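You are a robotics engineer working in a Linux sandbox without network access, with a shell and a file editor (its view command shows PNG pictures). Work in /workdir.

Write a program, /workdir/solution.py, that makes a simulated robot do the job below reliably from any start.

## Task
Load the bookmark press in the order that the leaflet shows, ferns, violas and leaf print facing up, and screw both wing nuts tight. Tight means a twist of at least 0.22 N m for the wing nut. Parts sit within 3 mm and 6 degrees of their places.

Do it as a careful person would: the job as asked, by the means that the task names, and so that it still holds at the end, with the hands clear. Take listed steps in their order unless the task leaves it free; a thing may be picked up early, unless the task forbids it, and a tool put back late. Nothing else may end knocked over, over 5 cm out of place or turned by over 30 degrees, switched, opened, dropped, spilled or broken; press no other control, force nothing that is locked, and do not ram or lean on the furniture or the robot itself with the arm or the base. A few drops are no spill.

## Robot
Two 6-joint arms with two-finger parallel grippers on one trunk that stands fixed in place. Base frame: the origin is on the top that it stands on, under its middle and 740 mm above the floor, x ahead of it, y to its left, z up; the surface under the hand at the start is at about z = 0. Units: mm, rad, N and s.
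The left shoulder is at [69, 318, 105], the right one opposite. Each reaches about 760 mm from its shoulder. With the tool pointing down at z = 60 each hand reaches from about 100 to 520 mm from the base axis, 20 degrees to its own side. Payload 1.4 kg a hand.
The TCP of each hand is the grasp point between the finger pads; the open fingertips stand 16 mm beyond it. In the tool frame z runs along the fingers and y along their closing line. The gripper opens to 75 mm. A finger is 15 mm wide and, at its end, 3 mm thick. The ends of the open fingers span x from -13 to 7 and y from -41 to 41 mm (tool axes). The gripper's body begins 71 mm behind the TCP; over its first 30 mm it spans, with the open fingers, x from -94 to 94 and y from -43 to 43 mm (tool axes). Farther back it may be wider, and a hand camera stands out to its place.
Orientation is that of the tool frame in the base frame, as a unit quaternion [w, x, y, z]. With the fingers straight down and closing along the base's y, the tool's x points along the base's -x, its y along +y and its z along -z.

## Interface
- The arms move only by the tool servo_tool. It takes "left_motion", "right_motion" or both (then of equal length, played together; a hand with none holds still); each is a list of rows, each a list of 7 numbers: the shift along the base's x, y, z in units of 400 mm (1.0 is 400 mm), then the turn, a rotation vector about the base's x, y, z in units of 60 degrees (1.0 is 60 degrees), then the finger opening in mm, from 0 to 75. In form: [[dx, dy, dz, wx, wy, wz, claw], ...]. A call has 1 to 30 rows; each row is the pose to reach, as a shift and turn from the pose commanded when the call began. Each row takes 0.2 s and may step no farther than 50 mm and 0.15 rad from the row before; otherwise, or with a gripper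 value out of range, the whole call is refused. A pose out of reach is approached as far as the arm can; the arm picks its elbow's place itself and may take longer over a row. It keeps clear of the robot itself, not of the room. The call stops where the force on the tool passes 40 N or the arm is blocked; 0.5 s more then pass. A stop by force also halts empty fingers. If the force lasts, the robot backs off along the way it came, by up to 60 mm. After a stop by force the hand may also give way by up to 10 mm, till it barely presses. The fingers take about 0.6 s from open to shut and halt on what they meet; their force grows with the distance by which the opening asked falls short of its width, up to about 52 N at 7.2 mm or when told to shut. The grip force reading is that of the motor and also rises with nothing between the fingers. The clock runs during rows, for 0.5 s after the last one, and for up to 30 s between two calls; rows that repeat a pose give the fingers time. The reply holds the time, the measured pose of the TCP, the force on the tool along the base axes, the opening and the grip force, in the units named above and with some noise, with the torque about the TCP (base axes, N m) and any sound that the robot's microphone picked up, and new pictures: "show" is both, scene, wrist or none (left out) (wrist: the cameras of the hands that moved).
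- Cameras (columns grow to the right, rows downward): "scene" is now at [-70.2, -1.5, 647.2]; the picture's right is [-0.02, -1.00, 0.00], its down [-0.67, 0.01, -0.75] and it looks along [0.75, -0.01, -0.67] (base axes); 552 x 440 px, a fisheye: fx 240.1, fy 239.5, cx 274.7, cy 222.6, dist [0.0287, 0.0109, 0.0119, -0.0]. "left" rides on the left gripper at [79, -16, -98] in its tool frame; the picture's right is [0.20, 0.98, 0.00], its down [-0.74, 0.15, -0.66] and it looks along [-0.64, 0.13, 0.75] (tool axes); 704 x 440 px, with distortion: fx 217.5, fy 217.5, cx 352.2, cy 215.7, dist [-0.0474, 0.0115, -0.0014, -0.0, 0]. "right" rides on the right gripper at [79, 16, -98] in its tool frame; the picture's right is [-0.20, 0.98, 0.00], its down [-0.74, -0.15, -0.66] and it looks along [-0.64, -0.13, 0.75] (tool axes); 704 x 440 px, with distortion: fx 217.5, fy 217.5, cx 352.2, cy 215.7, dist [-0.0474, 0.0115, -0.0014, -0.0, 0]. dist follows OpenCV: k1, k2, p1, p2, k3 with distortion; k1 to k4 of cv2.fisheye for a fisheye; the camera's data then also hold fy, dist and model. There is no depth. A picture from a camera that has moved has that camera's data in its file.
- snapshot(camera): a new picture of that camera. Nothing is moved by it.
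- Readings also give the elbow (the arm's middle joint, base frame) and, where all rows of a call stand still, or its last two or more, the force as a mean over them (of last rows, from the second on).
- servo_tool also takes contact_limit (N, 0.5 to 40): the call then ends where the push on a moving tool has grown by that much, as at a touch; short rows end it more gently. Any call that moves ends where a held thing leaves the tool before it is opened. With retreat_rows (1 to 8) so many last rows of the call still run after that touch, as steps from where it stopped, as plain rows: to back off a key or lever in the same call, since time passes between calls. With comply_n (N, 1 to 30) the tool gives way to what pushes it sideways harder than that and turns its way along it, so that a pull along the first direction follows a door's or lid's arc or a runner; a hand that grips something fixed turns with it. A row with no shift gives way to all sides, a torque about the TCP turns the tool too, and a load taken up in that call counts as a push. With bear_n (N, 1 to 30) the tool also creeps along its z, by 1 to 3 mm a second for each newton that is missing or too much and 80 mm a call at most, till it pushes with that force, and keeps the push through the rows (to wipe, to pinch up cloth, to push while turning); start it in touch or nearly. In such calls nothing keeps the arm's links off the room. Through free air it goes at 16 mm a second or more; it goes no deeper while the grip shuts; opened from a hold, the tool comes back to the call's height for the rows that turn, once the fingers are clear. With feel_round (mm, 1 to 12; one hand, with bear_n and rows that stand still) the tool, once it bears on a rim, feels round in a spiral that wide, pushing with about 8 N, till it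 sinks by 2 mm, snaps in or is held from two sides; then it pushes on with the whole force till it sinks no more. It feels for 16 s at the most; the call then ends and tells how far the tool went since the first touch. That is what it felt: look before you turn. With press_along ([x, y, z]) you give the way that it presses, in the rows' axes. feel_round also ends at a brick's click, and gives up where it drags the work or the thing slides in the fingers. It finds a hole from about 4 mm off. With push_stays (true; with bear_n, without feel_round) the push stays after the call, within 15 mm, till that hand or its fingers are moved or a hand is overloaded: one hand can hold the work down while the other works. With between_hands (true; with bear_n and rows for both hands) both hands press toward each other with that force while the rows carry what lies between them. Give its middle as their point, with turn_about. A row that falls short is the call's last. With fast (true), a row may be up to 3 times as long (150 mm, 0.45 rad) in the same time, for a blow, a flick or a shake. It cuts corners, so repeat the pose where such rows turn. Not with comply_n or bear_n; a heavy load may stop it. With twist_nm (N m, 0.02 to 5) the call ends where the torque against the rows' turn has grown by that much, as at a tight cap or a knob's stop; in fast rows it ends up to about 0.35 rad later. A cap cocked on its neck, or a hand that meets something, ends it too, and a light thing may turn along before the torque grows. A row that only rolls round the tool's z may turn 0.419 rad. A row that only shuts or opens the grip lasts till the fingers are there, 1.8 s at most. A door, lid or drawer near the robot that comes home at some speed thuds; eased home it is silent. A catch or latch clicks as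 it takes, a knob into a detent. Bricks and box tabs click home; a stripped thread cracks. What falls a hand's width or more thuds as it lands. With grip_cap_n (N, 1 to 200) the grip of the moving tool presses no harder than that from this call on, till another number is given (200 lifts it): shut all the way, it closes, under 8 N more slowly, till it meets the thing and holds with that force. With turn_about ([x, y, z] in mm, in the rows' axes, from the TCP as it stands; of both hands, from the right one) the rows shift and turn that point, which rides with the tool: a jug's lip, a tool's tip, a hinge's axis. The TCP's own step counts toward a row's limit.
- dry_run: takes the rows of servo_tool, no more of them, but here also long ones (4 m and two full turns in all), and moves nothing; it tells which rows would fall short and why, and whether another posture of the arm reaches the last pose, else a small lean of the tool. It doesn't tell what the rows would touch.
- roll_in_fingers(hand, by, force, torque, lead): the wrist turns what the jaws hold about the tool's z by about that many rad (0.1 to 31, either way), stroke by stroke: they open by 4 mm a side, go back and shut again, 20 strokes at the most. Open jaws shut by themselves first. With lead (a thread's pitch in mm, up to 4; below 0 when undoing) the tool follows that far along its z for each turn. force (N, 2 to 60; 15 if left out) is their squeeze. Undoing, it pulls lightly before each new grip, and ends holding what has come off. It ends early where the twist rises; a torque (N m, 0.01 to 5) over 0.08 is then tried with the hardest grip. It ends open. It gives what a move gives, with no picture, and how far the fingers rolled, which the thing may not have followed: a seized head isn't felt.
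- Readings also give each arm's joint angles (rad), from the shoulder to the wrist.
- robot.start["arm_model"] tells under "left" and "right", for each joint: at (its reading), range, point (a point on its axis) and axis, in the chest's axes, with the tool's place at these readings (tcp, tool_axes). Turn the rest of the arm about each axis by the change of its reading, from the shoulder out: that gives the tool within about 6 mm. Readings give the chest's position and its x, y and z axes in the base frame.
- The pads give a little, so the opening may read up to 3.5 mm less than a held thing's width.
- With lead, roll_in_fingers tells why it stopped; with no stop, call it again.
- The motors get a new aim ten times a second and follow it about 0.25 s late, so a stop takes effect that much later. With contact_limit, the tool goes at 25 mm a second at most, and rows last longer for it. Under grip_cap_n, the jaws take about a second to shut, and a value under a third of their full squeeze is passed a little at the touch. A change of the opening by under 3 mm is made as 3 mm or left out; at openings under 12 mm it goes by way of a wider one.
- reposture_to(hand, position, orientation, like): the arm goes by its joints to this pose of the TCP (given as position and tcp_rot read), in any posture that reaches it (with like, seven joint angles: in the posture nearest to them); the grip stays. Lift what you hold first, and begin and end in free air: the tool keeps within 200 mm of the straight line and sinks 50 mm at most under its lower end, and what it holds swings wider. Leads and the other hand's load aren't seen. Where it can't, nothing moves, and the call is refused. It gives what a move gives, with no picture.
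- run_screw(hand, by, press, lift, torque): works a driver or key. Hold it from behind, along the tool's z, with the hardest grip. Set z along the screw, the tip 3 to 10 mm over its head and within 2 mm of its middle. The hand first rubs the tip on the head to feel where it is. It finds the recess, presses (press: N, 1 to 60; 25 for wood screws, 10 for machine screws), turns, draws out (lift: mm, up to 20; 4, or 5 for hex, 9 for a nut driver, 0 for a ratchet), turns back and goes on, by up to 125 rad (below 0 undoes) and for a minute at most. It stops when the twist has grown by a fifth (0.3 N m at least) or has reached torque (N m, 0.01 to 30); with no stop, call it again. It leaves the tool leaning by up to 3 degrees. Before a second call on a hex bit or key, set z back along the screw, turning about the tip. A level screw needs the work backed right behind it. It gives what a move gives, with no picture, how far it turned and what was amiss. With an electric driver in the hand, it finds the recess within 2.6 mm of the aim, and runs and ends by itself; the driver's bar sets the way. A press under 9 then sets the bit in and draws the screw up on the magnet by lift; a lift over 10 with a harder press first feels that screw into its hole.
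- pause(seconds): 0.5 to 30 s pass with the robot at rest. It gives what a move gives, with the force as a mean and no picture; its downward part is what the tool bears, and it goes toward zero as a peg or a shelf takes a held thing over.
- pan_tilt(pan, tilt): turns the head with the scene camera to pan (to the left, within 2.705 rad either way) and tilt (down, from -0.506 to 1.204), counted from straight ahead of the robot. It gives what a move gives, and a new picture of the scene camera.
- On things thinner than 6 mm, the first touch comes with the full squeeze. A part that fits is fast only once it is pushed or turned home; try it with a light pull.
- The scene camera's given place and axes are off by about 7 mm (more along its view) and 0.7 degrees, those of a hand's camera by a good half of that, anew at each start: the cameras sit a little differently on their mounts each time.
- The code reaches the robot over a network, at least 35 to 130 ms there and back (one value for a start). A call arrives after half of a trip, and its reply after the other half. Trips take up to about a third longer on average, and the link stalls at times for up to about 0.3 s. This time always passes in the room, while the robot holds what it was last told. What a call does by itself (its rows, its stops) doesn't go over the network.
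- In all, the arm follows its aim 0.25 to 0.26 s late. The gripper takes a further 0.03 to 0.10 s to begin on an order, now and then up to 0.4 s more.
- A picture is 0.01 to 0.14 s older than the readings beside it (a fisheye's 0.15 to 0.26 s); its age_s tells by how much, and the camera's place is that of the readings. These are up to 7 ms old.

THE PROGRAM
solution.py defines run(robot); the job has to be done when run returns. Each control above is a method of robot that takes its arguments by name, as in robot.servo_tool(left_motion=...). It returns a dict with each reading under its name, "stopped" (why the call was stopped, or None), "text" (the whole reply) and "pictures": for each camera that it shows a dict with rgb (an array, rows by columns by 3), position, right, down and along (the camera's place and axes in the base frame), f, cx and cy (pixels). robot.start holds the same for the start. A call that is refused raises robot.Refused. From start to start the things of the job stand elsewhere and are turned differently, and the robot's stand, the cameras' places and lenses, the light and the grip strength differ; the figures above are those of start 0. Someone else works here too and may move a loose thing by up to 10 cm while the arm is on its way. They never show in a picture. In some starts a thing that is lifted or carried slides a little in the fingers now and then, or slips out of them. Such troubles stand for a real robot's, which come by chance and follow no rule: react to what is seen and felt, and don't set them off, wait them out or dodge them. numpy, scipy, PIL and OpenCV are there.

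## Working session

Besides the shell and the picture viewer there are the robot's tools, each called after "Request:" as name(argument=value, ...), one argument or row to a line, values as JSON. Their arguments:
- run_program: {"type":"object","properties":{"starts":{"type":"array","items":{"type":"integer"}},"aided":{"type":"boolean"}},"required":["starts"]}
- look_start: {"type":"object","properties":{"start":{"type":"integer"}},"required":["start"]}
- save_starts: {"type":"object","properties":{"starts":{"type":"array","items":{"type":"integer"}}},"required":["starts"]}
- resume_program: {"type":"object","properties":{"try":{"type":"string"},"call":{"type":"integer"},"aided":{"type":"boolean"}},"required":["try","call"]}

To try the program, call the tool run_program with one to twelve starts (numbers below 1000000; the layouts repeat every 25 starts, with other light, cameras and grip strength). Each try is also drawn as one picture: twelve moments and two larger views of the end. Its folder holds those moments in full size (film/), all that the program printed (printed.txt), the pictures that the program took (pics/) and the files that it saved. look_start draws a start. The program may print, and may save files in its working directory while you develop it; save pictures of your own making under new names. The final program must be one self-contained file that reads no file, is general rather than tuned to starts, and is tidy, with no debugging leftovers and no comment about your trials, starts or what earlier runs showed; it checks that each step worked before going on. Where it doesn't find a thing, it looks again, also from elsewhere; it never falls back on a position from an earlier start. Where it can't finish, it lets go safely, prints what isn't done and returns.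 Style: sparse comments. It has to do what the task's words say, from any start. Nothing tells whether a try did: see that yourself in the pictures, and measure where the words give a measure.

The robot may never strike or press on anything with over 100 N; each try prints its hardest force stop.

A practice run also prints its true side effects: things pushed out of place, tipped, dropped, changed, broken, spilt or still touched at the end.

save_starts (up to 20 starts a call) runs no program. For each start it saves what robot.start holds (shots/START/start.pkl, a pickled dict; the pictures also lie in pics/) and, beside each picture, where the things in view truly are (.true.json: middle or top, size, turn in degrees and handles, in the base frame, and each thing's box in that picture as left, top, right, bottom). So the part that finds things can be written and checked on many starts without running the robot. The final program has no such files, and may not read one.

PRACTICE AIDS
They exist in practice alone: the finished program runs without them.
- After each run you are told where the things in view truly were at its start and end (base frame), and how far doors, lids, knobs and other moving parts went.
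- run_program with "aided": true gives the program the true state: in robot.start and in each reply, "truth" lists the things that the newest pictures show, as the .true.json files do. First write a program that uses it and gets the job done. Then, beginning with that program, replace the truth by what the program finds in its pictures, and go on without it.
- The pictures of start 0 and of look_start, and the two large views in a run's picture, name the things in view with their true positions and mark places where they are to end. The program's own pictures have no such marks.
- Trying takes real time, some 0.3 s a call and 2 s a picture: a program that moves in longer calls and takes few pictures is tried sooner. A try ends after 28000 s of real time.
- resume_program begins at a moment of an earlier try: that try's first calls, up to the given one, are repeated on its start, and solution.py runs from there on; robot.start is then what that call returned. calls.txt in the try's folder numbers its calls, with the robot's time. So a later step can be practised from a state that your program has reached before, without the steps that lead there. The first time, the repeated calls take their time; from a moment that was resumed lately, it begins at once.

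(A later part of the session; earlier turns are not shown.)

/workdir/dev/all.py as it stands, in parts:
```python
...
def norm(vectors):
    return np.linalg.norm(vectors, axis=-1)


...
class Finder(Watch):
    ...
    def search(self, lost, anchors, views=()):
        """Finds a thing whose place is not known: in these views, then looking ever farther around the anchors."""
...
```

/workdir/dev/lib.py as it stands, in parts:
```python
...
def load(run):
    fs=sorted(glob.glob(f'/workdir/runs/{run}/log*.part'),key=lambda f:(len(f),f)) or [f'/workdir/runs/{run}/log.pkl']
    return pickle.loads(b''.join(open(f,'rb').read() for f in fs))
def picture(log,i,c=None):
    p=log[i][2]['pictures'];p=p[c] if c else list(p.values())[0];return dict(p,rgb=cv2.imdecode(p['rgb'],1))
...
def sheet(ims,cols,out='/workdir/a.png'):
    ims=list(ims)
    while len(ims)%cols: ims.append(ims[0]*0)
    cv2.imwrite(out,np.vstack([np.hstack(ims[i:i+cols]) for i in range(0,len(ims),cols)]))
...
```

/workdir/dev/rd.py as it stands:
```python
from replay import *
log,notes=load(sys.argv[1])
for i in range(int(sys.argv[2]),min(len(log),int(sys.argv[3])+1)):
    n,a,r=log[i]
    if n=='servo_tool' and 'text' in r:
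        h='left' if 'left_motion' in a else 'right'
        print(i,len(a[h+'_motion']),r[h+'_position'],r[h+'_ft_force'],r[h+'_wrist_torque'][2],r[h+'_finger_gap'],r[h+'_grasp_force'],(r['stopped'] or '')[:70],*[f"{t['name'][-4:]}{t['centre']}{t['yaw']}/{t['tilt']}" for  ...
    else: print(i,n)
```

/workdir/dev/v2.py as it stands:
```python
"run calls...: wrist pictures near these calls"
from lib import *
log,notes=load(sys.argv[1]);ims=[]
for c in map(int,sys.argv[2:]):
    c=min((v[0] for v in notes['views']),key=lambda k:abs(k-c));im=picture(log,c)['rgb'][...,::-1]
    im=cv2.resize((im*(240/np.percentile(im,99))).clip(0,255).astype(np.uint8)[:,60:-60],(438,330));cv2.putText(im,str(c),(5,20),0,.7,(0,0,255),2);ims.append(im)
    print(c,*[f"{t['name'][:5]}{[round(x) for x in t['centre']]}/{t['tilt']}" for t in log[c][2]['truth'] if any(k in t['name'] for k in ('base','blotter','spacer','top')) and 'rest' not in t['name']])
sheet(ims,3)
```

```bash
cd /workdir && awk -F'[# ]' '$2>=128 && $2<=440' runs/054_start226/trace.txt | cut -c1-150 | head -30; echo; awk -F'[# ]' '$2>=128 && $2<=220' runs/054_start241/trace.txt | cut -c1-150; cd dev; python3 v2.py 054_start226 143 145 147 149 247 249; cp ../a.png ../b.png; python3 v2.py 054_start241 137 143 160 175 185 187
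```

```text
#130   held 0.79 [0.1 -0.1 -0.5 0.2 -0.0 0.2] 49.70 [0.0 0.3 -1.2]
#130 picked True 49.70
#133   held 0.86 [0.5 -0.2 -1.4 0.2 2.4 0.0] 49.70 [-0.9 -0.5 -0.6]
#133   see base True 0.55/0.52/1.5  
#138 DROP viola [270.7 96.1 63.4] [0.7 -0.2 63.2]
#140 TROUBLE test drop _slipping/creep/thread_on/lay/attempt
#141 search viola
#235 tour right True [0.2 0.6 -0.1 -2.7 -0.2 -3.7] [-17.3 7.2 0.3]
#249 found viola [271.5 73.1 26.1]
#249 drag viola False
#249 TROUBLE the viola cannot be taken fetch/thread_on/lay/attempt/run
#249 search viola
#336 found viola [270.9 71.9 27.5]
#336 drag viola False
#336 TROUBLE the viola cannot be taken fetch/thread_on/lay/attempt/run
#336 search viola
#354 found viola [271.2 71.5 27.3]
#354 drag viola False
#354 TROUBLE the viola cannot be taken fetch/thread_on/lay/attempt/run
#354 search viola
#402 found viola [267.5 129.7 30.1]
#402 pick viola 49.60 left 8.96 [267.5 129.7 30.1] 24.12 -> [269.6 94.9 65.3] 23.90
#404   see viola True 0.52/1.00/4.7  
#409   creep 0.65 0.31
#410 TROUBLE the fingers missed the viola pick_up/fetch/thread_on/lay/attempt
#412 pick viola 49.60 left 8.54 [267.8 129.9 29.8] 24.33 -> [269.7 95.0 65.3] 23.90
#414   see viola True 0.54/1.00/-1.0 renewed 0.69/1.00/0.6 
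#414 picked False 69.00
#414 drag viola False
#414 TROUBLE the viola cannot be taken fetch/thread_on/lay/attempt/run

#128 DROP fern [359.9 439.1 86.9] [0.9 -62.9 87.0]
#130 TROUBLE test drop _slipping/glide/creep/thread_on/lay
#131 search fern
#137 found fern [358.1 432.9 2.4]
#137 drag fern False
#137 TROUBLE the fern cannot be taken fetch/thread_on/lay/attempt/run
#137 search fern
#143 found fern [358.1 432.7 2.3]
#143 drag fern False
#143 TROUBLE the fern cannot be taken fetch/thread_on/lay/attempt/run
#143 search fern
#149 found fern [358.2 432.8 2.5]
#149 pick fern 49.60 left 7.41 [358.2 432.8 2.5] 1.07 -> [331.6 382.7 62.1] 0.28
#151   see fern True 0.90/1.00/0.6  
#156   creep 1.00 1.08
#159   held 0.72 [0.4 -0.9 -0.1 -0.9 -0.0 -0.5] 49.70 [0.8 0.0 -1.0]
#159 picked True 49.70
#162   held 0.60 [-0.2 0.2 -0.2 0.0 -0.1 -0.1] 49.70 [-0.3 0.8 1.4]
#162   see base True 0.72/0.51/3.3  
#166   creep 0.15 3.35
#168   held 0.48 [0.1 -2.0 -2.9 -0.1 -1.8 1.4] 49.70 [1.4 0.2 -0.3]
#171   held 0.47 [-0.3 -0.8 -2.8 -1.7 -1.5 0.5] 49.70 [0.5 0.4 -1.0]
#171   see base True 0.73/0.56/1.1  
#175   creep 0.33 4.07
#177   held 0.42 [0.0 0.0 0.0 0.0 0.0 0.0] 49.70 [1.0 1.4 1.4]
#182   see fern True 0.47/1.00/1.3  
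#184   see base False 0.27/1.00/-1.0  
#187   see base False 0.34/0.96/-1.0  
#187 search base
#218 TROUBLE a base cannot be found search/confirm/drop_on/lay/attempt
#218 search base
143 bookm[277, 89, 29]/0 fern [278, 89, 20]/0 corru[353, -92, 18]/0 viola[278, 89, 28]/0 corru[278, 89, 24]/0 press[394, -236, 9]/7
145 bookm[277, 89, 29]/0 fern [278, 89, 20]/0 corru[353, -92, 18]/0 viola[278, 89, 28]/0 corru[278, 89, 24]/0 press[394, -236, 9]/7
147 bookm[277, 89, 29]/0 fern [278, 89, 20]/0 corru[353, -92, 18]/0 viola[278, 89, 28]/0 corru[278, 89, 24]/0 press[394, -236, 9]/7
149 bookm[277, 89, 29]/0 fern [278, 89, 20]/0 corru[353, -92, 18]/0 viola[278, 89, 28]/0 corru[278, 89, 24]/0 press[394, -236, 9]/7
247 bookm[277, 89, 29]/0 fern [278, 89, 20]/0 corru[353, -92, 18]/0 viola[278, 89, 28]/0 corru[278, 89, 24]/0 press[394, -236, 9]/7
249 bookm[277, 89, 29]/0 fern [278, 89, 20]/0 corru[353, -92, 18]/0 viola[278, 89, 28]/0 corru[278, 89, 24]/0 press[394, -236, 9]/7
137 bookm[328, 387, 29]/0 fern [354, 438, 2]/0 corru[216, 115, 18]/0 viola[490, 417, 18]/0 corru[597, 535, 18]/0 press[237, -26, 18]/7
143 bookm[328, 387, 29]/0 fern [354, 438, 2]/0 corru[216, 115, 18]/0 viola[490, 417, 18]/0 corru[597, 535, 18]/0 press[237, -26, 18]/7
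159 bookm[327, 385, 29]/0 fern [352, 436, 41]/1 corru[216, 115, 18]/0 viola[490, 417, 18]/0 corru[597, 535, 18]/0 press[237, -26, 18]/7
177 bookm[327, 386, 29]/0 fern [326, 383, 60]/6 corru[216, 115, 18]/0 viola[490, 417, 18]/0 corru[597, 535, 18]/0 press[237, -26, 18]/7
184 bookm[328, 385, 29]/0 fern [325, 384, 42]/13 corru[216, 115, 18]/0 viola[490, 417, 18]/0 corru[597, 535, 18]/0 press[237, -26, 18]/7
187 bookm[328, 385, 29]/0 fern [325, 384, 42]/13 corru[216, 115, 18]/0 viola[490, 417, 18]/0 corru[597, 535, 18]/0 press[237, -26, 18]/7
```

View /workdir/b.png

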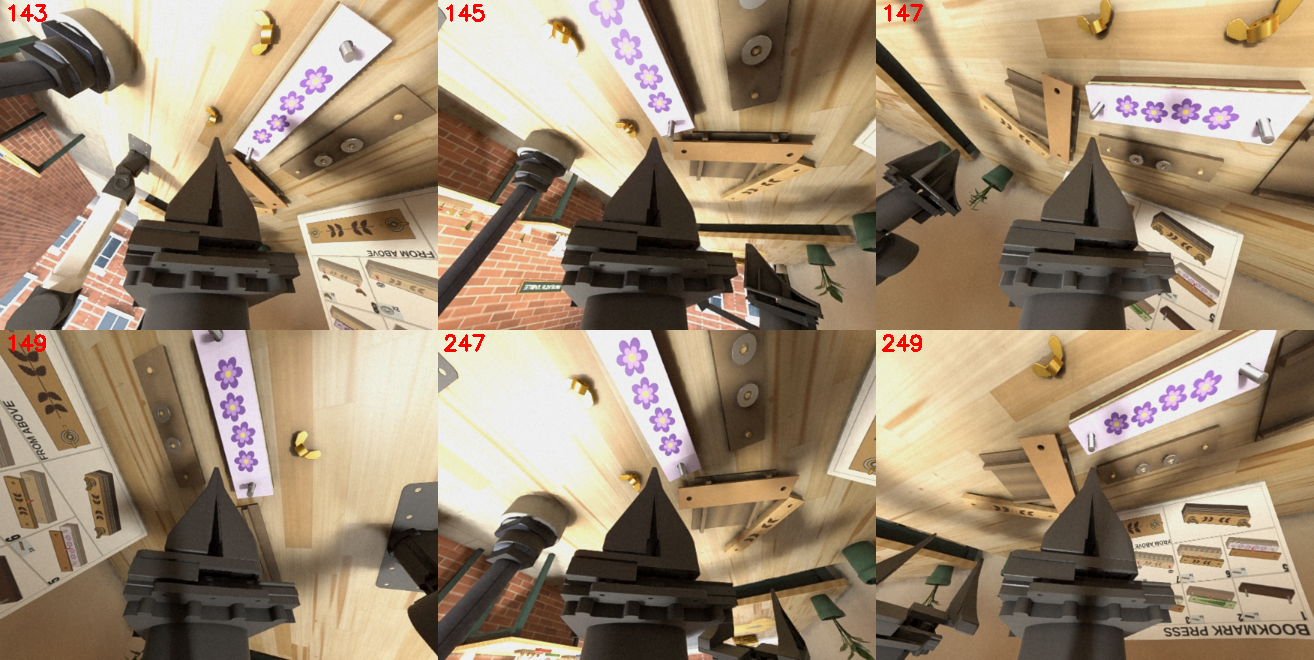

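View /workdir/a.png

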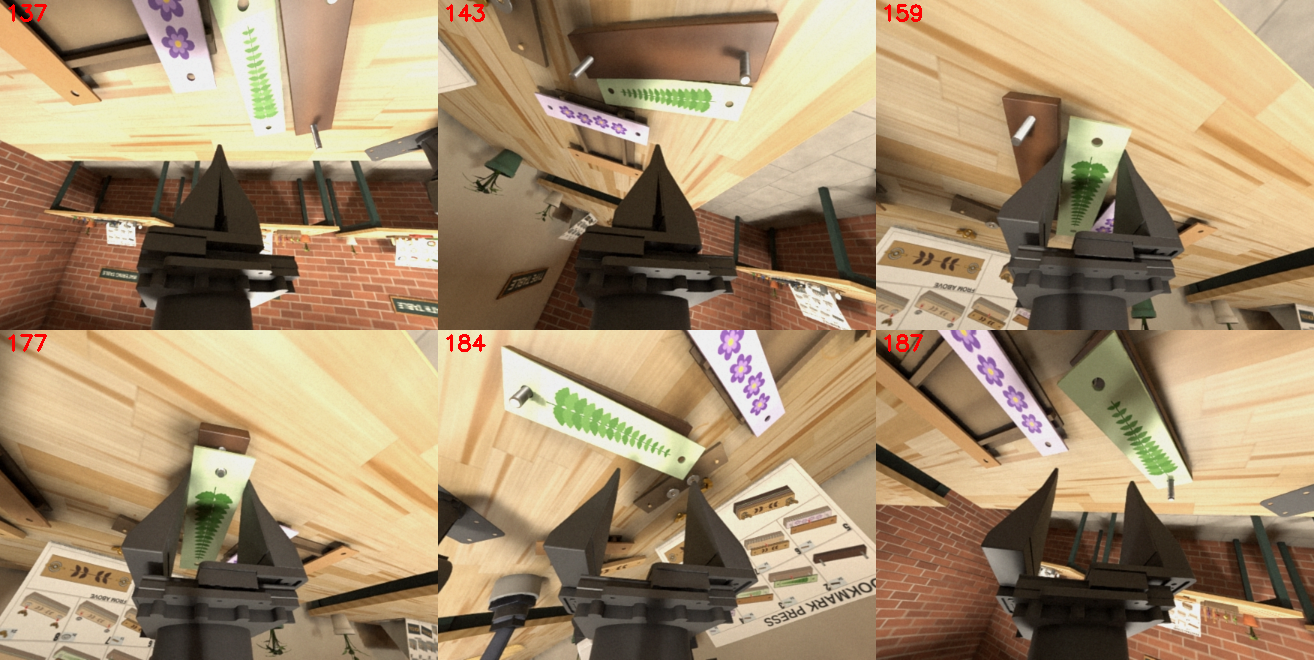

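```bash
cd /workdir/dev && python3 rd.py 054_start241 155 179 fern | cut -c1-120 | grep -v snapshot; python3 - <<'E'
import re,glob,numpy as np
R=[]
for f in sorted(glob.glob('/workdir/runs/0[45]*/trace.txt')):
    for l in open(f):
        m=re.search(r'#(\d+)\s+held ([\d.]+) \[([^]]*)\] (4[89]\.\d+|50\.\d+)',l)
        if m:
            d=np.array(m.group(3).split(),float);s=float(m.group(2));R.append([s,*d])
            if np.linalg.norm(d[:3])>2.5 or abs(d[4])>3 or s<.52: print(f[14:26],m.group(1),s,d)
R=np.array(R);print(len(R),np.percentile(R[:,0],[1,5,25,50]),R.std(0).round(2))
E
cat > t.py <<'E'
from lib import *
log,notes=load('054_start241');ims=[]
for c in (159,162,168,171,177,182):
    im=picture(log,c)['rgb'][20:300,230:510,::-1];ims.append(cv2.resize(im,None,fx=1.8,fy=1.8,interpolation=cv2.INTER_CUBIC))
sheet(ims,3)
E
python3 t.py
```

```text
155 1 [291.3, 478.3, 17.9] [-1.4, -1.6, -0.3] -0.02 63.3 0.1  tter[354.0, 438.0, 2.0]-31.0/0
156 1 [292.3, 477.1, 17.1] [-0.9, -1.5, 2.9] -0.07 63.3 0.0  tter[354.0, 438.0, 2.0]-31.0/0
157 2 [292.1, 477.7, 17.3] [0.4, 0.2, 2.7] -0.01 49.3 12.8  tter[355.0, 438.0, 2.0]-31.0/0
158 7 [289.6, 475.6, 58.0] [0.8, 0.0, -1.0] 0.0 49.7 12.6  tter[352.0, 436.0, 41.0]-31.0/1
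160 5 [303.8, 484.3, 97.6] [0.3, 0.2, -1.6] 0.0 49.7 12.2  tter[370.0, 455.0, 82.0]-24.0/5
161 9 [241.3, 377.6, 90.8] [-0.3, 0.8, 1.4] -0.01 49.7 12.7  tter[306.0, 344.0, 75.0]-27.0/0
163 9 [262.8, 420.3, 83.1] [-0.4, -0.5, 0.8] 0.0 49.7 12.8  tter[328.0, 386.0, 67.0]-27.0/0
164 1 [263.9, 420.6, 81.0] [0.1, 0.6, 0.3] -0.01 49.7 12.2  tter[329.0, 386.0, 66.0]-27.0/0
165 1 [262.7, 420.4, 79.0] [0.6, 0.1, -0.3] 0.01 49.7 13.1  tter[328.0, 386.0, 63.0]-27.0/0
166 1 [262.8, 420.9, 78.5] [0.8, 0.3, -0.5] -0.04 49.7 12.4  tter[328.0, 387.0, 63.0]-26.0/0
167 8 [262.8, 421.8, 69.9] [1.4, 0.2, -0.3] 0.01 49.7 12.5  tter[328.0, 387.0, 57.0]-26.0/2
169 8 [261.4, 420.9, 86.2] [-0.3, -0.6, -1.2] 0.02 49.7 12.6  tter[327.0, 387.0, 72.0]-26.0/2
170 5 [268.2, 364.1, 101.8] [0.5, 0.4, -1.0] 0.01 49.7 12.9  tter[332.0, 330.0, 92.0]-28.0/4
172 10 [262.4, 420.1, 84.0] [0.2, 0.1, 1.0] -0.04 49.7 13.2  tter[326.0, 383.0, 76.0]-29.0/6
173 1 [261.0, 420.0, 81.5] [-1.5, 0.6, -0.4] 0.03 49.7 12.5  tter[325.0, 383.0, 73.0]-29.0/5
174 1 [261.9, 420.7, 80.3] [1.2, -0.4, 1.2] 0.0 49.7 12.8  tter[326.0, 383.0, 72.0]-29.0/5
175 1 [261.6, 420.4, 79.9] [0.7, -0.2, -0.4] 0.0 49.7 12.4  tter[325.0, 383.0, 71.0]-29.0/5
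176 8 [262.0, 420.1, 68.4] [1.0, 1.4, 1.4] 0.01 49.7 12.8  tter[326.0, 383.0, 60.0]-29.0/6
178 8 [262.6, 420.1, 41.3] [-1.0, -0.5, 4.2] -0.03 49.7 12.8  tter[325.0, 384.0, 42.0]-29.0/13
179 2 [262.1, 420.1, 40.4] [-0.7, 0.7, 0.9] 0.01 64.8 0.1  tter[325.0, 384.0, 42.0]-29.0/13
043_start108 116 0.51 [-0.3  0.6 -0.   1.2  0.  -0.1]
043_start111 49 0.47 [-0.  -0.1 -3.3 -0.1 -4.8  0. ]
043_start111 117 0.43 [0. 0. 0. 0. 0. 0.]
043_start111 143 0.51 [-0.1 -0.1 -4.6  0.2 -3.6  0. ]
043_start111 155 0.28 [0. 0. 0. 0. 0. 0.]
043_start112 72 0.68 [ 0.   0.1 -1.9 -0.3 -3.7 -0.3]
043_start112 111 0.63 [ 0.  -0.1 -2.8  1.  -3.1 -0.5]
043_start112 189 0.6 [-0.4 -0.  -2.8 -0.4 -2.6 -0.4]
043_start113 186 0.51 [-0.1 -0.  -0.   0.6  0.1 -0. ]
043_start114 168 0.7 [ 0.  -0.2 -3.3  0.7  2.   0.1]
043_start114 176 0.67 [ 0.   0.  -4.7 -0.9  5.4 -0. ]
043_start115 51 0.84 [-0.1  0.  -2.5  0.4 -1.9  0. ]
043_start115 122 0.78 [ 0.1 -0.  -4.2  0.3 -2.   0. ]
044_start117 135 0.49 [ 0.1 -0.1 -2.1  0.6 -2.5  0.1]
044_start117 143 0.49 [ 0.  -0.1 -0.7 -1.3 -0.1  0.1]
044_start117 195 0.49 [ 0.3  0.5 -2.6 -0.1 -2.3 -0.3]
044_start117 213 0.51 [-0.  -0.3 -0.3  0.6  0.1  0.1]
044_start119 152 0.67 [-0.   0.1  2.6  0.6 -0.  -0. ]
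044_start120 84 0.68 [-0.1 -0.2 -2.   0.4 -3.4  0.1]
044_start121 263 0.56 [-0.5  0.2 -2.7 -1.4 -9.3 -0.4]
044_start122 1072 0.51 [-0.2 -0.   0.4  0.4  0.3  0.2]
044_start123 106 0.51 [-0.1 -0.1 -0.1  0.6 -0.1 -0.1]
044_start123 118 0.51 [ 0.2 -0.1 -0.3 -0.2  0.2 -0. ]
044_start124 169 0.51 [-0.3  0.7  0.4 -0.7  0.  -0.2]
044_start124 171 0.45 [0. 0. 0. 0. 0. 0.]
045_start117 124 0.7 [-0.1 -0.  -2.9  0.4 -4.3 -0. ]
045_start117 153 0.43 [0. 0. 0. 0. 0. 0.]
045_start117 159 0.51 [ 0.1  0.1  0.1 -1.  -0.3  0. ]
045_start117 211 0.44 [0. 0. 0. 0. 0. 0.]
045_start120 176 0.69 [-0.1 -0.1 -3.1  0.  -4.6  0.1]
045_start120 212 0.77 [-0.2 -0.1 -4.  -0.1 -2.6 -0.1]
045_start121 157 0.77 [-0.1 -0.  -4.2  0.4 -3.5  0.1]
045_start121 215 0.74 [-0.2 -0.2 -3.   0.6 -2.1  0. ]
045_start122 72 0.0 [0. 0. 0. 0. 0. 0.]
045_start122 176 0.65 [-0.2  0.1 -5.3  0.7 -0.5  0. ]
050_start136 197 0.45 [0. 0. 0. 0. 0. 0.]
051_start216 138 0.6 [ 0.2 -0.1 -1.5  1.  -4.1  0.2]
051_start216 205 0.71 [ 1.  -1.7  2.  -0.5  1.1  0.8]
051_start218 176 0.5 [ 0.2  0.1  0.1 -0.1 -0.  -0. ]
051_start218 191 0.5 [-0.8  0.   0.6  1.5 -0.2 -0.1]
051_start218 214 0.75 [-1.  -0.6  2.8  0.7 -0.   0.5]
051_start218 250 0.6 [-1.3 -0.6  3.   0.5  0.4  0.7]
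051_start218 264 0.46 [-0.2  1.2  2.   0.6  1.4 -0.9]
051_start218 274 0.42 [0. 0. 0. 0. 0. 0.]
051_start223 98 0.73 [ 0.3 -0.2 -7.6  1.2 -6.8 -0.6]
051_start223 460 0.68 [-0.1 -0.2 -4.1 -1.8  3.9 -0.4]
051_start224 229 0.62 [ 0.1  0.2  2.8  1.1  0.1 -0.4]
052_start203 729 0.64 [-2.5 -0.1  0.4  0.4  0.9 -1.3]
052_start211 170 0.43 [0. 0. 0. 0. 0. 0.]
052_start211 176 0.48 [-1.5  0.   1.   0.7  1.  -0.4]
052_start223 199 0.48 [ 0.1 -0.1  0.2 -0.2  0.2 -0. ]
053_start205 104 0.66 [ 0.1  0.  -4.1 -1.   4.3  0.2]
053_start205 139 0.85 [-0.1 -0.  -3.  -0.6  3.8  0.1]
053_start206 71 0.49 [ 0.3  0.1 -0.5  1.6 -0.2 -0. ]
054_start232 151 0.82 [-0.1  0.  -4.3  0.1 -2.8 -0.1]
054_start241 168 0.48 [ 0.1 -2.  -2.9 -0.1 -1.8  1.4]
054_start241 171 0.47 [-0.3 -0.8 -2.8 -1.7 -1.5  0.5]
054_start241 177 0.42 [0. 0. 0. 0. 0. 0.]
833 [0.45 0.53 0.64 0.7 ] [0.1  0.3  0.36 0.79 0.63 0.84 0.19]
```

View /workdir/a.png

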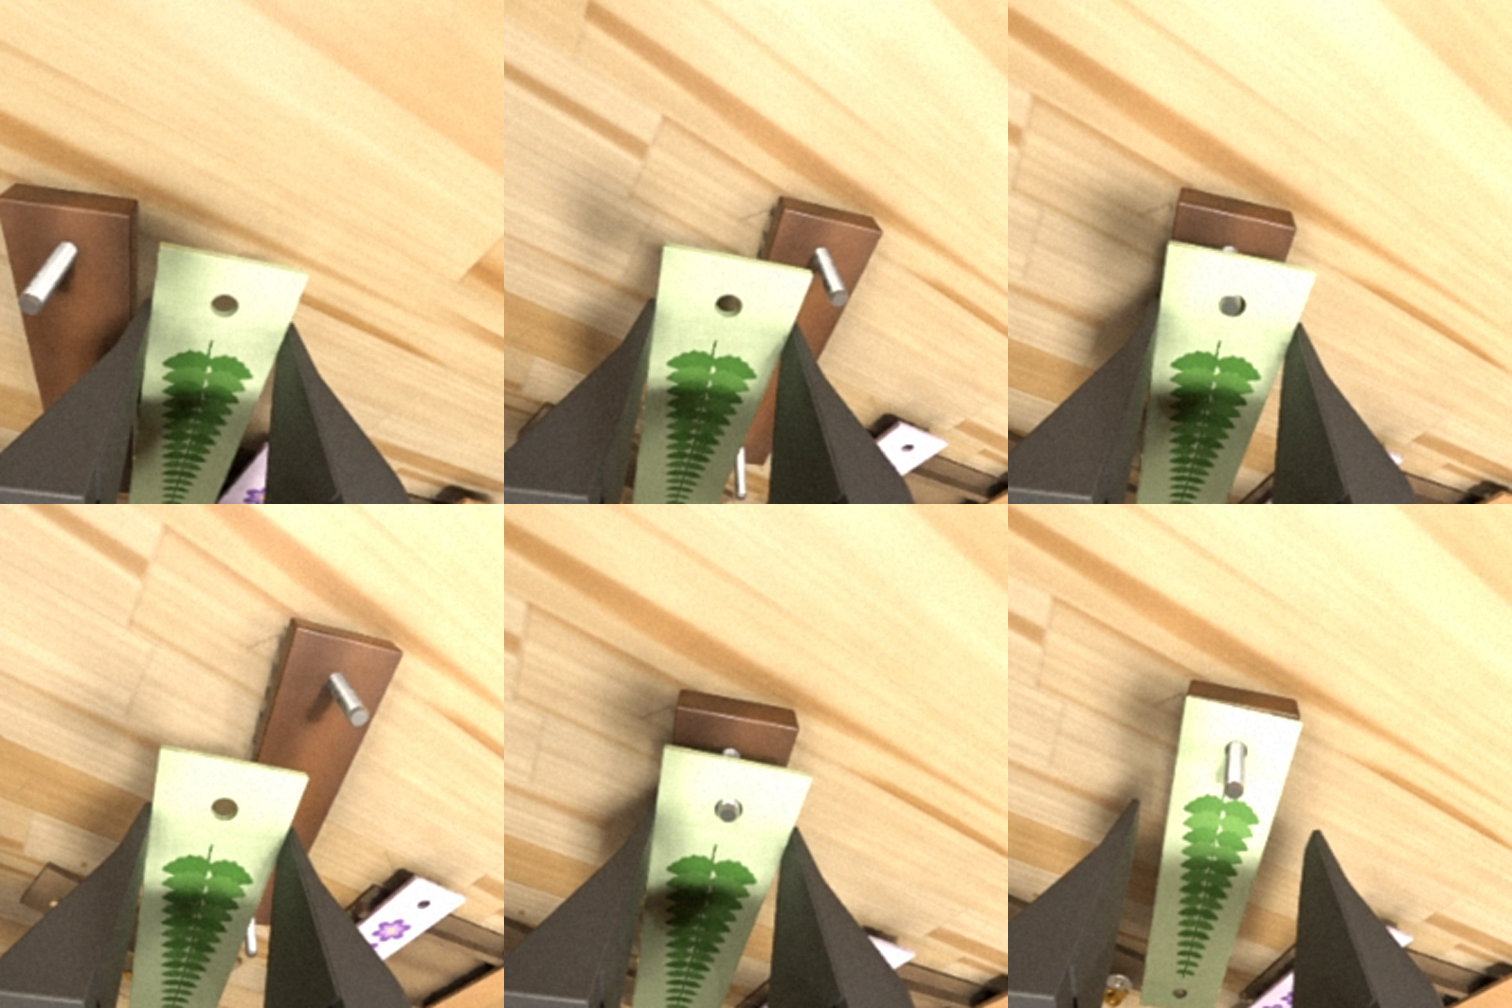

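```bash
cd /workdir && ls src dev && wc -l src/*.py && cat src/k_press.py
```

```text
dev:
_sol.py
all.py
b.sh
b.txt
build.py
c1.py
c2.py
cal0.pkl
cal2.pkl
cal4.pkl
cal5.pkl
cal8.pkl
cal9.pkl
e1.py
e10.py
e11.py
e12.py
e13.py
e14.py
e15.py
e2.py
e3.py
e4.py
e5.py
e6.py
e7.py
e8.py
e9.py
ed.py
grid.py
heldnuts.pkl
heldw.pkl
kin0.py
leaf.py
lib.py
looks.pkl
mk24.py
mont.py
mv.py
n1.py
n2.py
n3.py
o1.py
o2.py
old_plates.py
p1.py
q1.py
q2.py
q3.py
q4.py
q5.py
rd.py
replay.py
self.pkl
store.pkl
t.py
t1.py
t10.py
t11.py
t12.py
t13.py
t14.py
t15.py
t16.py
t17.py
t18.py
t19.py
t2.py
t20.py
t21.py
t3.py
t4.py
t5.py
t6.py
t7.py
t8.py
t9.py
tail_log.py
trace.txt
v0.py
v1.py
v2.py
v3.py
v4.py
v5.py
v6.py
v7.py
v8.py
w1.py
w2.py
w3.py
x_drop.py
x_exp.py
x_explore.py
x_lib.py
x_more.py
x_nuts.py
x_nuts2.py
x_say.py
x_score.py
x_shape.py
x_slip.py
x_trace.py
x_truth.py
x_wedge.py

src:
a_geometry.py
b_models.py
c_vision.py
d_search.py
e_hand.py
f_survey.py
g_room.py
h_watch.py
i_find.py
j_carry.py
k_press.py
   177 src/a_geometry.py
   187 src/b_models.py
   200 src/c_vision.py
   195 src/d_search.py
   199 src/e_hand.py
   152 src/f_survey.py
   163 src/g_room.py
   118 src/h_watch.py
   305 src/i_find.py
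   325 src/j_carry.py
   427 src/k_press.py
  2448 total


# ---------------------------------------------------------------- loading the press

LAYERS = ('fern', 'spacer', 'viola', 'spacer', 'top')
APPROACH = (7, 5.3, 3.8, 2.7, 2, 1.6, 1.3, 1, .8, .6)
SWEEP = 200 * DEG
STRADDLE = 58.
IDLE, BEARING, TIGHT = .06, .07, .29


def holes_of(kind):
    """The middles of a thing's holes on its underside."""
    if kind in THICKNESS:
        return np.array([(-STUD_X, 0, -THICKNESS[kind]), (STUD_X, 0, -THICKNESS[kind])])
    return np.array([(0, 0, -WASHER_THICK if kind == 'washer' else 0.)])


def turned_beyond(wanted, limit, tools):
    return norm(log6(inv(wanted) @ tools)[..., 3:]) - limit * DEG


class Press(Carrier):
    def __init__(self, robot):
        super().__init__(robot)
        self.origin, self.idle_twists = None, {hand: [IDLE] * 5 for hand in self.hands}

    @property
    def base(self):
        self.gather('base')
        return self.all('base')[0]

    def touched(self, layer=None):
        """Takes it that the press may have shifted a little, and adds a layer to its model."""
        base = self.renew(self.base, level(*self.base.pose[:2, 3], 0, yaw_of(self.base.pose)), standing(2, 1))
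        if layer:
            base.top, base.print = base.top + THICKNESS[layer], layer
        base.model = press_edges(base.top, base.print, self.washers, tuple(self.nuts))
        base.boxes = press_boxes(base.top, self.nuts)

    def stud(self, side):
        return self.base.pose @ shift(side * STUD_X)

    def workable(self, hand, tools, force, spare=0.):
        """At which of these poses over the press the hand can bear down with this force, with so much to spare."""
        good = np.isfinite(strain(hand, tools, (0, 20), .01 + spare / 300))
        good &= joint_room(hand.pressing(tools, force)) > spare / 300
        good[good] = self.clearance(hand, hand.joints(tools[good]), STRADDLE, self.all('base', *LAYERS)) > spare
        if good.any():
            q = hand.pressing(tools[good], force)
            centres, radii = hand.balls(q, WING_SPAN)
            good[good] = self.unhindered(hand, q) & ((self.off_body(hand, centres) - radii).min(1) > spare + 6)
        return good

    def sweep(self, hand, frame, side, spare=0.):
        """Length and clockwise end of the widest range through which the hand can turn a nut on this stud."""
        yaws = np.arange(72) * 5 * DEG
        good = self.workable(hand, frame @ level(side * STUD_X, 0, 47, yaws) @ wing_grip(), 25, spare)
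        runs = [np.argmin(np.r_[np.roll(good, -k), False]) - 1 for k in range(len(yaws))]
        length = max(runs) * 5 * DEG
        return length, yaws[np.argmax(runs)] + max(length - SWEEP, 0) / 2

    def turners(self, frame, side, spare=0.):
        return [hand for hand in self.hands if self.sweep(hand, frame, side, spare)[0] > SWEEP + (spare - 6) * DEG]

    def turner(self, side):
        """The hand that is to turn the nut on this stud, and the yaw at which its strokes end."""
        for spare in (25, 12, 5, 0):
            for hand in self.turners(self.base.pose, side, spare):
                return hand, self.sweep(hand, self.base.pose, side, spare)[1]
        raise Trouble('no hand can turn the nut')

    def move_press(self, poses, costs):
        goals = Goals(poses, costs, (0, 14), tilt_beyond(20), self.hands)
        hand = self.fetch('base', lambda: goals)
        self.set_down(hand, self.goal_for(hand, goals))

    def place_press(self, sides=(1, -1), spare=8.):
        """Moves the press a little if it stands where no hand can turn one of the nuts."""
        for _ in range(3):
            base = self.base
            if all(self.turners(base.pose, side, spare) for side in sides):
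                return
            moves = self.random.normal(size=(3000, 3)) * self.random.uniform(.2, 1, (3000, 1)) * [80, 80, .7]
            poses = level(*(base.pose[:2, 3] + moves[:, :2]).T, .3, yaw_of(base.pose) + moves[:, 2])
            room = self.elbow_room(base, poses)
            costs = norm(moves / [20, 20, .2]) + np.maximum(25 - room, 0) / 8
            good = (k for k in np.argsort(costs)[::2] if room[k] > 8
                    and all(self.turners(poses[k], side, 16) for side in sides))
            good = list(itertools.islice(good, 12))
            if good:
                self.origin = base.pose if self.origin is None else self.origin
                self.move_press(poses[good], costs[good])
        raise Trouble('the press cannot be brought within reach')

    def return_press(self):
        if self.origin is not None:
            moved = log6(inv(self.origin) @ self.base.pose)
            if norm(moved[:2]) > 42 or abs(wrap(moved[5], np.pi)) > 25 * DEG:
                flip = np.pi * (abs(moved[5]) > np.pi / 2)
                poses = self.origin @ level(*grid((0, -15, 15), (0, -15, 15), (.3,), (flip, flip - .15, flip + .15)))
                good = self.elbow_room(self.base, poses) > 3
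                if good.any():
                    self.move_press(poses[good], norm(poses[good, :2, 3] - self.origin[:2, 3]) / 10)

    def over_studs(self, kind, side=0):
        """The poses in which a thing's holes meet the tops of the studs."""
        base, hands, unfit = self.base, self.hands, tilt_beyond(28)
        if kind == 'nut':
            hand, last = self.turner(side)
            hands, yaws = [hand], last + np.array([np.pi, 0])
            unfit = partial(turned_beyond, self.nut_tool(side, 0, yaws[0]), 3)
        else:
            yaws = np.arange(0, 2 * np.pi, np.pi if kind in LAYERS else 15 * DEG)
        poses = base.pose @ level(side * STUD_X, 0, STUD_TOP - holes_of(kind)[0, 2], yaws)
        return Goals(poses, 0 * yaws, (base.top + 4 - STUD_TOP if kind in LAYERS else -6, 14), unfit, hands)

    def view_press(self, hand, over, chance):
        """Looks at the studs past the held thing, from close to where it is to go."""
        base = self.base
        moves = shift(*grid((-30, 0, 30), (-70, -50, -35, 35, 50, 70), (15, 28)))
        tools = base.pose @ moves @ inv(base.pose) @ over
        q = hand.joints(tools)
        marks = apply(base.pose, [(x, 0, z) for x in (-STUD_X, STUD_X) for z in (base.top + 3, STUD_TOP)]
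                      + [(x, y, base.top) for x in (-100, -40, 40, 100) for y in (-25, 25)])
        merit = self.in_sight(hand, tools, marks) @ np.r_[[2] * 4, [1] * 8] - norm(moves[:, :3, 3]) / 30
        merit -= 99 * ((joint_room(q) < .02) | (self.clearance(hand, q, hand.gap, loaded=True) < 8))
        self.travel(hand, tools[np.argmax(merit + chance * self.random.random(len(merit)))], [over])
        view = self.inspect(hand)
        self.confirm(view, base)
        return view is self.views[-1] and norm(log6(inv(base.pose) @ self.base.pose) * [1, 1, 1, 80, 80, 80]) < 8

    def caught(self, hand):
        """Raises a nut held over a stud; if the press comes along, the nut is on the thread and is lowered again."""
        side = hand.held.kind == 'nut' and self.stud_under(hand.tool() @ hand.grasp, 10.)
        if side:
            hand.nudge(18 * Z)
            fit = locate(self.look(hand), self.base.model, self.base.pose, spread_of(2, 4, 1, 2.5, 1))
            if fit.score > .4 and apply(fit.pose, side * STUD_X * X)[2] > 4:
                hand.nudge(-18 * Z)
                return True
        return False

    def first_turn(self, hand, side):
        """Gives the held nut half a turn, in which it draws the press along a little or wanders off the stud."""
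        stud, shares = self.stud(side), np.linspace(0, 1, 31)
        path = hand.joints(stud @ level(0, 0, -1.6 * shares, -np.pi * shares) @ inv(stud) @ hand.aimed())
        self.make_way(hand, path[::6])
        hand.run(hand.paced(path, 20))
        self.touched()

    def thread_on(self, kind, side=0):
        """Fetches a thing and brings its holes a little way down over the studs."""
        goals, holes = partial(self.over_studs, kind, side), holes_of(kind)
        hand = self.fetch(kind, goals)
        for attempt in range(6):
            goal = inv(self.base.pose) @ self.goal_for(hand, goals())
            if not self.view_press(hand, self.base.pose @ goal @ inv(hand.grasp), 2. * attempt):
                continue
            over = self.base.pose @ goal @ inv(hand.grasp)
            hand.creep(over, APPROACH, apply(hand.grasp, holes), early=3)
            hand.nudge(((over - hand.tool())[2, 3] - (4.5 if kind == 'nut' else 6.5)) * Z, 2.)
            if kind == 'nut':
                self.first_turn(hand, side)
                self.recognise(self.inspect(hand), self.base)
            else:
                self.inspect(hand)
            off = apply(inv(self.base.pose) @ hand.tool() @ hand.grasp, holes) - apply(goal, holes)
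            if off[:, 2].max() < (-1 if kind == 'nut' else -3) and norm(off[:, :2]).max() < 3 or self.caught(hand):
                return hand
            hand.nudge(((over - hand.aimed())[2, 3] + 14) * Z)
            self.touched()
        raise Trouble(f'the {kind} does not go onto the studs')

    def in_place(self, thing, side):
        """Tells whether the thing lies on the stack with its holes around the studs; then it is no longer loose."""
        holes = apply(inv(self.stud(side)) @ thing.pose, holes_of(thing.kind))
        if cdist(holes, on_plane(holes_of(thing.kind)[:, :2], self.base.top)).min(1).max() > 3.5:
            return False
        thing.present = False
        self.loose[thing.kind] -= 1
        return True

    def drop_on(self, hand, side):
        """Lets the held thing slide down the studs and checks how it lies."""
        held, holes = inv(self.base.pose) @ hand.tool() @ hand.grasp, holes_of(hand.held.kind)
        if not side:
            low = np.vstack([grid((-6, 6), (-25, 25), (TIP,)).T, apply(hand.grasp, holes)])
            hand.nudge((self.base.top + 2.5 - apply(inv(self.base.pose) @ hand.tool(), low)[:, 2].min()) * Z, 6.)
        place = level(0, 0, self.base.top - holes[0, 2], yaw_of(held) if side else np.pi * (held[0, 0] < 0))
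        thing = self.add(hand.held.at(self.stud(side) @ place, spread_of(1, 2, 1.5, .7, .7)))
        self.let_go(hand)
        self.touched()
        views = [self.look(hand)]
        for attempt in range(3):
            if attempt:
                views.append(self.view_of(thing.middle(), self.base.top, radius=70., unlike=views))
                self.confirm(views[-1], self.base)
            thing = self.confirm(views[-1], thing)
            if self.in_place(thing, side):
                return
        raise Trouble(f'the {thing.kind} does not lie in its place')

    def lay(self, kind, side=0):
        """Lays a plate on both studs or a washer on one, unless it has already slipped into its place."""
        self.gather(kind)
        if not any(self.in_place(thing, side) for thing in self.all(kind)):
            self.drop_on(self.thread_on(kind, side), side)
        if side:
            self.washers += (side,)
        self.touched(None if side else kind)

    def nut_tool(self, side, height, yaw):
        return self.stud(side) @ level(0, 0, height, yaw) @ wing_grip()

    def clear_sweep(self, side):
        hand, last = self.turner(side)
        self.make_way(hand, hand.pressing(self.nut_tool(side, 47, last + np.linspace(SWEEP, 0, 6)), 15))
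        return hand, last

    def stud_under(self, T, spare=0.):
        """The side of the stud that a nut in this pose sits on, or 0."""
        for base in self.all('base'):
            x, y, z = apply(inv(base.pose), T[:3, 3])
            if np.hypot(abs(x) - STUD_X, y) < 4 + spare and z < STUD_TOP + 1 + spare and T[2, 2] > .8:
                return 1 if x > 0 else -1
        return 0

    def seat_nut(self, side, nut, T):
        local, nut.present = inv(self.base.pose) @ T, False
        self.nuts[side] = local[2, 3], yaw_of(local)
        self.loose['nut'] -= 1

    def start_nut(self, side):
        hand = self.thread_on('nut', side)
        self.seat_nut(side, hand.held, hand.tool() @ hand.grasp)
        hand.held = None
        hand.grip(STRADDLE)

    def find_nut(self, view, side, turns=(0, -.5, .5)):
        """Measures the height and turn of the nut on this stud; tells whether it is there."""
        (height, yaw), stud, found = self.nuts[side], self.stud(side), []
        for turned, aside in itertools.product(turns, (1, 4) if self.base in view.sightings else (3,)):
            fit = locate(view, nut_edges, stud @ level(0, 0, height, yaw + turned), spread_of(aside, 1.5, 1, 1, 12))
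            brass = evidence([view], 'nut', fit.pose[None], NUT_BODY).mean()
            found.append((fit.score + brass - .12 * (aside == 4), aside, inv(stud) @ fit.pose))
        merit, aside, nut = max(found, key=lambda item: item[0])
        if merit < .8:
            return False
        self.nuts[side] = min(nut[2, 3], height + .2), yaw_of(nut)
        if aside > 1:
            self.renew(self.base, self.base.pose @ shift(*nut[:2, 3]), standing(3, 3))
        return True

    def check_nut(self, side):
        """Finds the press anew, and forgets the nut on this stud if it is not there."""
        views = []
        for _ in range(3):
            views.append(self.view_of(apply(self.stud(side), STUD_TOP * Z), 50., unlike=views))
            self.confirm(views[-1], self.base)
            if self.find_nut(views[-1], side, np.arange(6) * 30 * DEG):
                return
        del self.nuts[side]
        self.loose['nut'] += 1
        self.touched()

    def straddle(self, hand, side, target):
        """Brings the open fingers to this pose about the nut."""
        stud, hand.opening = self.stud(side), STRADDLE
        begin, end = inv(stud) @ hand.aimed(), inv(stud) @ target
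        if norm((end - begin)[:3, 3]) > 30:
            self.travel(hand, hand.raised(target, 30), [target])
            hand.glide(shift(z=22) @ target, target, step=10.)
        else:
            rolled = hand.aim[5] - hand.joints(target)[5]
            angle = rolled + wrap(yaw_of(end) - yaw_of(begin) - rolled)
            shares = np.linspace(0, 1, int(abs(angle) / .13) + 3)[1:]
            hand.run(hand.joints(stud @ turn(Z, shares * angle) @ between(begin, turn(Z, -angle) @ end, shares)))

    def twist(self, hand, side):
        """The twist about the stud, beyond what the joints' friction shows while the nut runs freely."""
        readings = self.idle_twists[hand]
        readings.append((hand.torque + np.cross((hand.tool() - self.stud(side))[:3, 3] / 1000, hand.force))[2])
        return readings[-1] - np.median(readings)

    def stroke(self, hand, side, tools, width, force, limit=None):
        """Grips the nut and turns it along these tool poses, bearing down so that the press stays put.

        With a limit it goes step by step and stops at that twist. Tells whether the nut has resisted.
        """
        begin = hand.tool()
        hand.grip(0, grip_cap_n=200)
        if abs(hand.gap - width) > 4:
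            raise Trouble('the fingers missed the wings')
        path, twists = hand.pressing(tools, force), [0.] * 8
        hand.run(np.linspace(hand.aim, path[0], 4)[1:], rest=0)
        if limit:
            for q in path[1:]:
                hand.run([q], rest=0)
                twists.append(self.twist(hand, side))
                resists = max(twists[-1] - .07, min(twists[-2:]), 1.15 * np.mean(twists[-8:])) > limit
                if resists:
                    break
        else:
            resists = not hand.run(path[1:], may_stop=True, twist_nm=.15)
        turned, stud = wrap(yaw_of(inv(begin) @ hand.tool()) - 1) + 1, self.stud(side)
        self.nuts[side] = np.subtract(self.nuts[side], (turned * PITCH / (2 * np.pi), turned))
        eased = stud @ turn(Z, 2 * DEG * resists - turned) @ inv(stud) @ tools[0]
        hand.run([hand.pressing(eased, share * force) for share in (1, .6, .3, 0)], rest=0)
        hand.grip(STRADDLE)
        return resists

    def run_down(self, hand, side, last):
        """Turns the nut by the tips of its wings till it begins to bear."""
        for _ in range(24):
            for looked in (False, True):
                height, yaw = self.nuts[side]
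                yaw = last + .2 + (yaw - last - .2) % np.pi
                self.straddle(hand, side, self.nut_tool(side, height, yaw))
                if not looked:
                    self.watch_nut(hand, side)
            near = height < self.base.top + WASHER_THICK + 2.5
            yaws = np.linspace(yaw, last, int((yaw - last) / .12) + 2)
            tools = self.nut_tool(side, height - (yaw - yaws) * PITCH / (2 * np.pi), yaws)
            if self.stroke(hand, side, tools, WING_SPAN, 15, BEARING if near else None):
                return
        raise Trouble('the nut does not run down')

    def watch_nut(self, hand, side):
        self.touched()
        view = self.look(hand)
        self.recognise(view, self.base)
        if not self.find_nut(view, side):
            raise Trouble('the nut is not on its stud')

    def tighten(self, hand, side):
        """Twists the nut by the faces of one wing, which cannot slip; the inner wing steadies the press best."""
        self.watch_nut(hand, side)
        height, yaw = self.nuts[side]
        if height > self.base.top + WASHER_THICK + 2.5:
            return False
        wing, end = grid((0, np.pi), (0, np.pi))[..., None]
        tools = (self.stud(side) @ level(0, 0, self.base.top + WASHER_THICK, yaw + wing - np.arange(18) * 2 * DEG)
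                 @ level(11.3, 0, HUB_HEIGHT + 2, end) @ DOWN @ shift(z=-TIP))
        steps = np.cumprod(self.workable(hand, tools, 34), 1).sum(1)
        best = np.argmax(np.minimum(steps, 14) - 3 * side * np.cos(yaw + wing[:, 0] - .3))
        if steps[best] < 4:
            raise Trouble('the wings are out of reach')
        self.make_way(hand, hand.pressing(tools[best, :steps[best]:3], 34))
        self.straddle(hand, side, tools[best, 0])
        return self.stroke(hand, side, tools[best, :steps[best]], WING_THICK - 1, 34, TIGHT)

    def screw(self, side):
        if side in self.nuts:
            self.check_nut(side)
        self.gather('nut')
        for nut in self.all('nut'):
            if self.stud_under(nut.pose):
                self.seat_nut(self.stud_under(nut.pose), nut, nut.pose)
        self.place_press([side], 3.)
        if side not in self.nuts:
            self.start_nut(side)
        hand, last = self.clear_sweep(side)
        for _ in range(6):
            self.run_down(hand, side, last)
            if self.tighten(hand, side) or self.tighten(hand, side):
                hand.glide(shift(z=24) @ hand.aimed(), hand.raised(hand.aimed(), 45))
                return
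        raise Trouble('the nut does not get tight')

    def recover(self):
        """Lifts the hands clear after trouble and sets down what they still hold."""
        for hand in self.hands:
            if hand.held:
                hand.grip(0, may_stop=True)
                if abs(hand.gap - hand.hold.width) > 4 or self.caught(hand):
                    self.add(hand.held.at(hand.tool() @ hand.grasp, standing(10, 10))).present = False
                    hand.held = None
            if self.free(hand, hand.aim) < 13:
                if not hand.held:
                    hand.grip(hand.gap + 16, may_stop=True)
                hand.glide(hand.raised(hand.aimed(), 14), hand.raised(hand.aimed(), 50), step=10., may_stop=True)
            if hand.held:
                self.lay_aside(hand)

    def attempt(self, step, tries=8):
        """Runs the step till it has worked; returns what went wrong if it never did."""
        trouble = None
        for _ in range(tries):
            try:
                if trouble:
                    self.recover()
                return step()
            except Exception as error:
                trouble = error
        with suppress(Trouble):
            self.recover()
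        return trouble

    def withdraw(self):
        for hand in self.hands:
            with suppress(Trouble):
                if hand.held:
                    lowest = apply(hand.tool() @ hand.grasp, hand.held.corners())[:, 2].min()
                    hand.nudge(-lowest * Z, contact_limit=6, may_stop=True)
                    self.let_go(hand)
            with suppress(Trouble):
                spots = self.parking(hand)
                if len(spots):
                    self.drive(hand, spots[np.argmin(norm(spots - hand.q))])


def run(robot):
    press = Press(robot)
    steps = [('find the parts', press.take_stock), ('bring the press within reach', press.place_press)]
    steps += [(f'lay on the {kind}', partial(press.lay, kind)) for kind in LAYERS]
    steps += [('put on a washer', partial(press.lay, 'washer', side)) for side in (1, -1)]
    steps += [('screw a wing nut tight', partial(press.screw, side)) for side in (1, -1)]
    steps += [('put the press back', press.return_press)]
    for done, (_, step) in enumerate(steps):
        trouble = press.attempt(step)
        if trouble:
            print(f"Stopped because {trouble}. Not done: {', '.join(name for name, _ in steps[done:])}.")
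            break
    else:
        print('The press is loaded and both wing nuts are tight.')
    press.withdraw()
```

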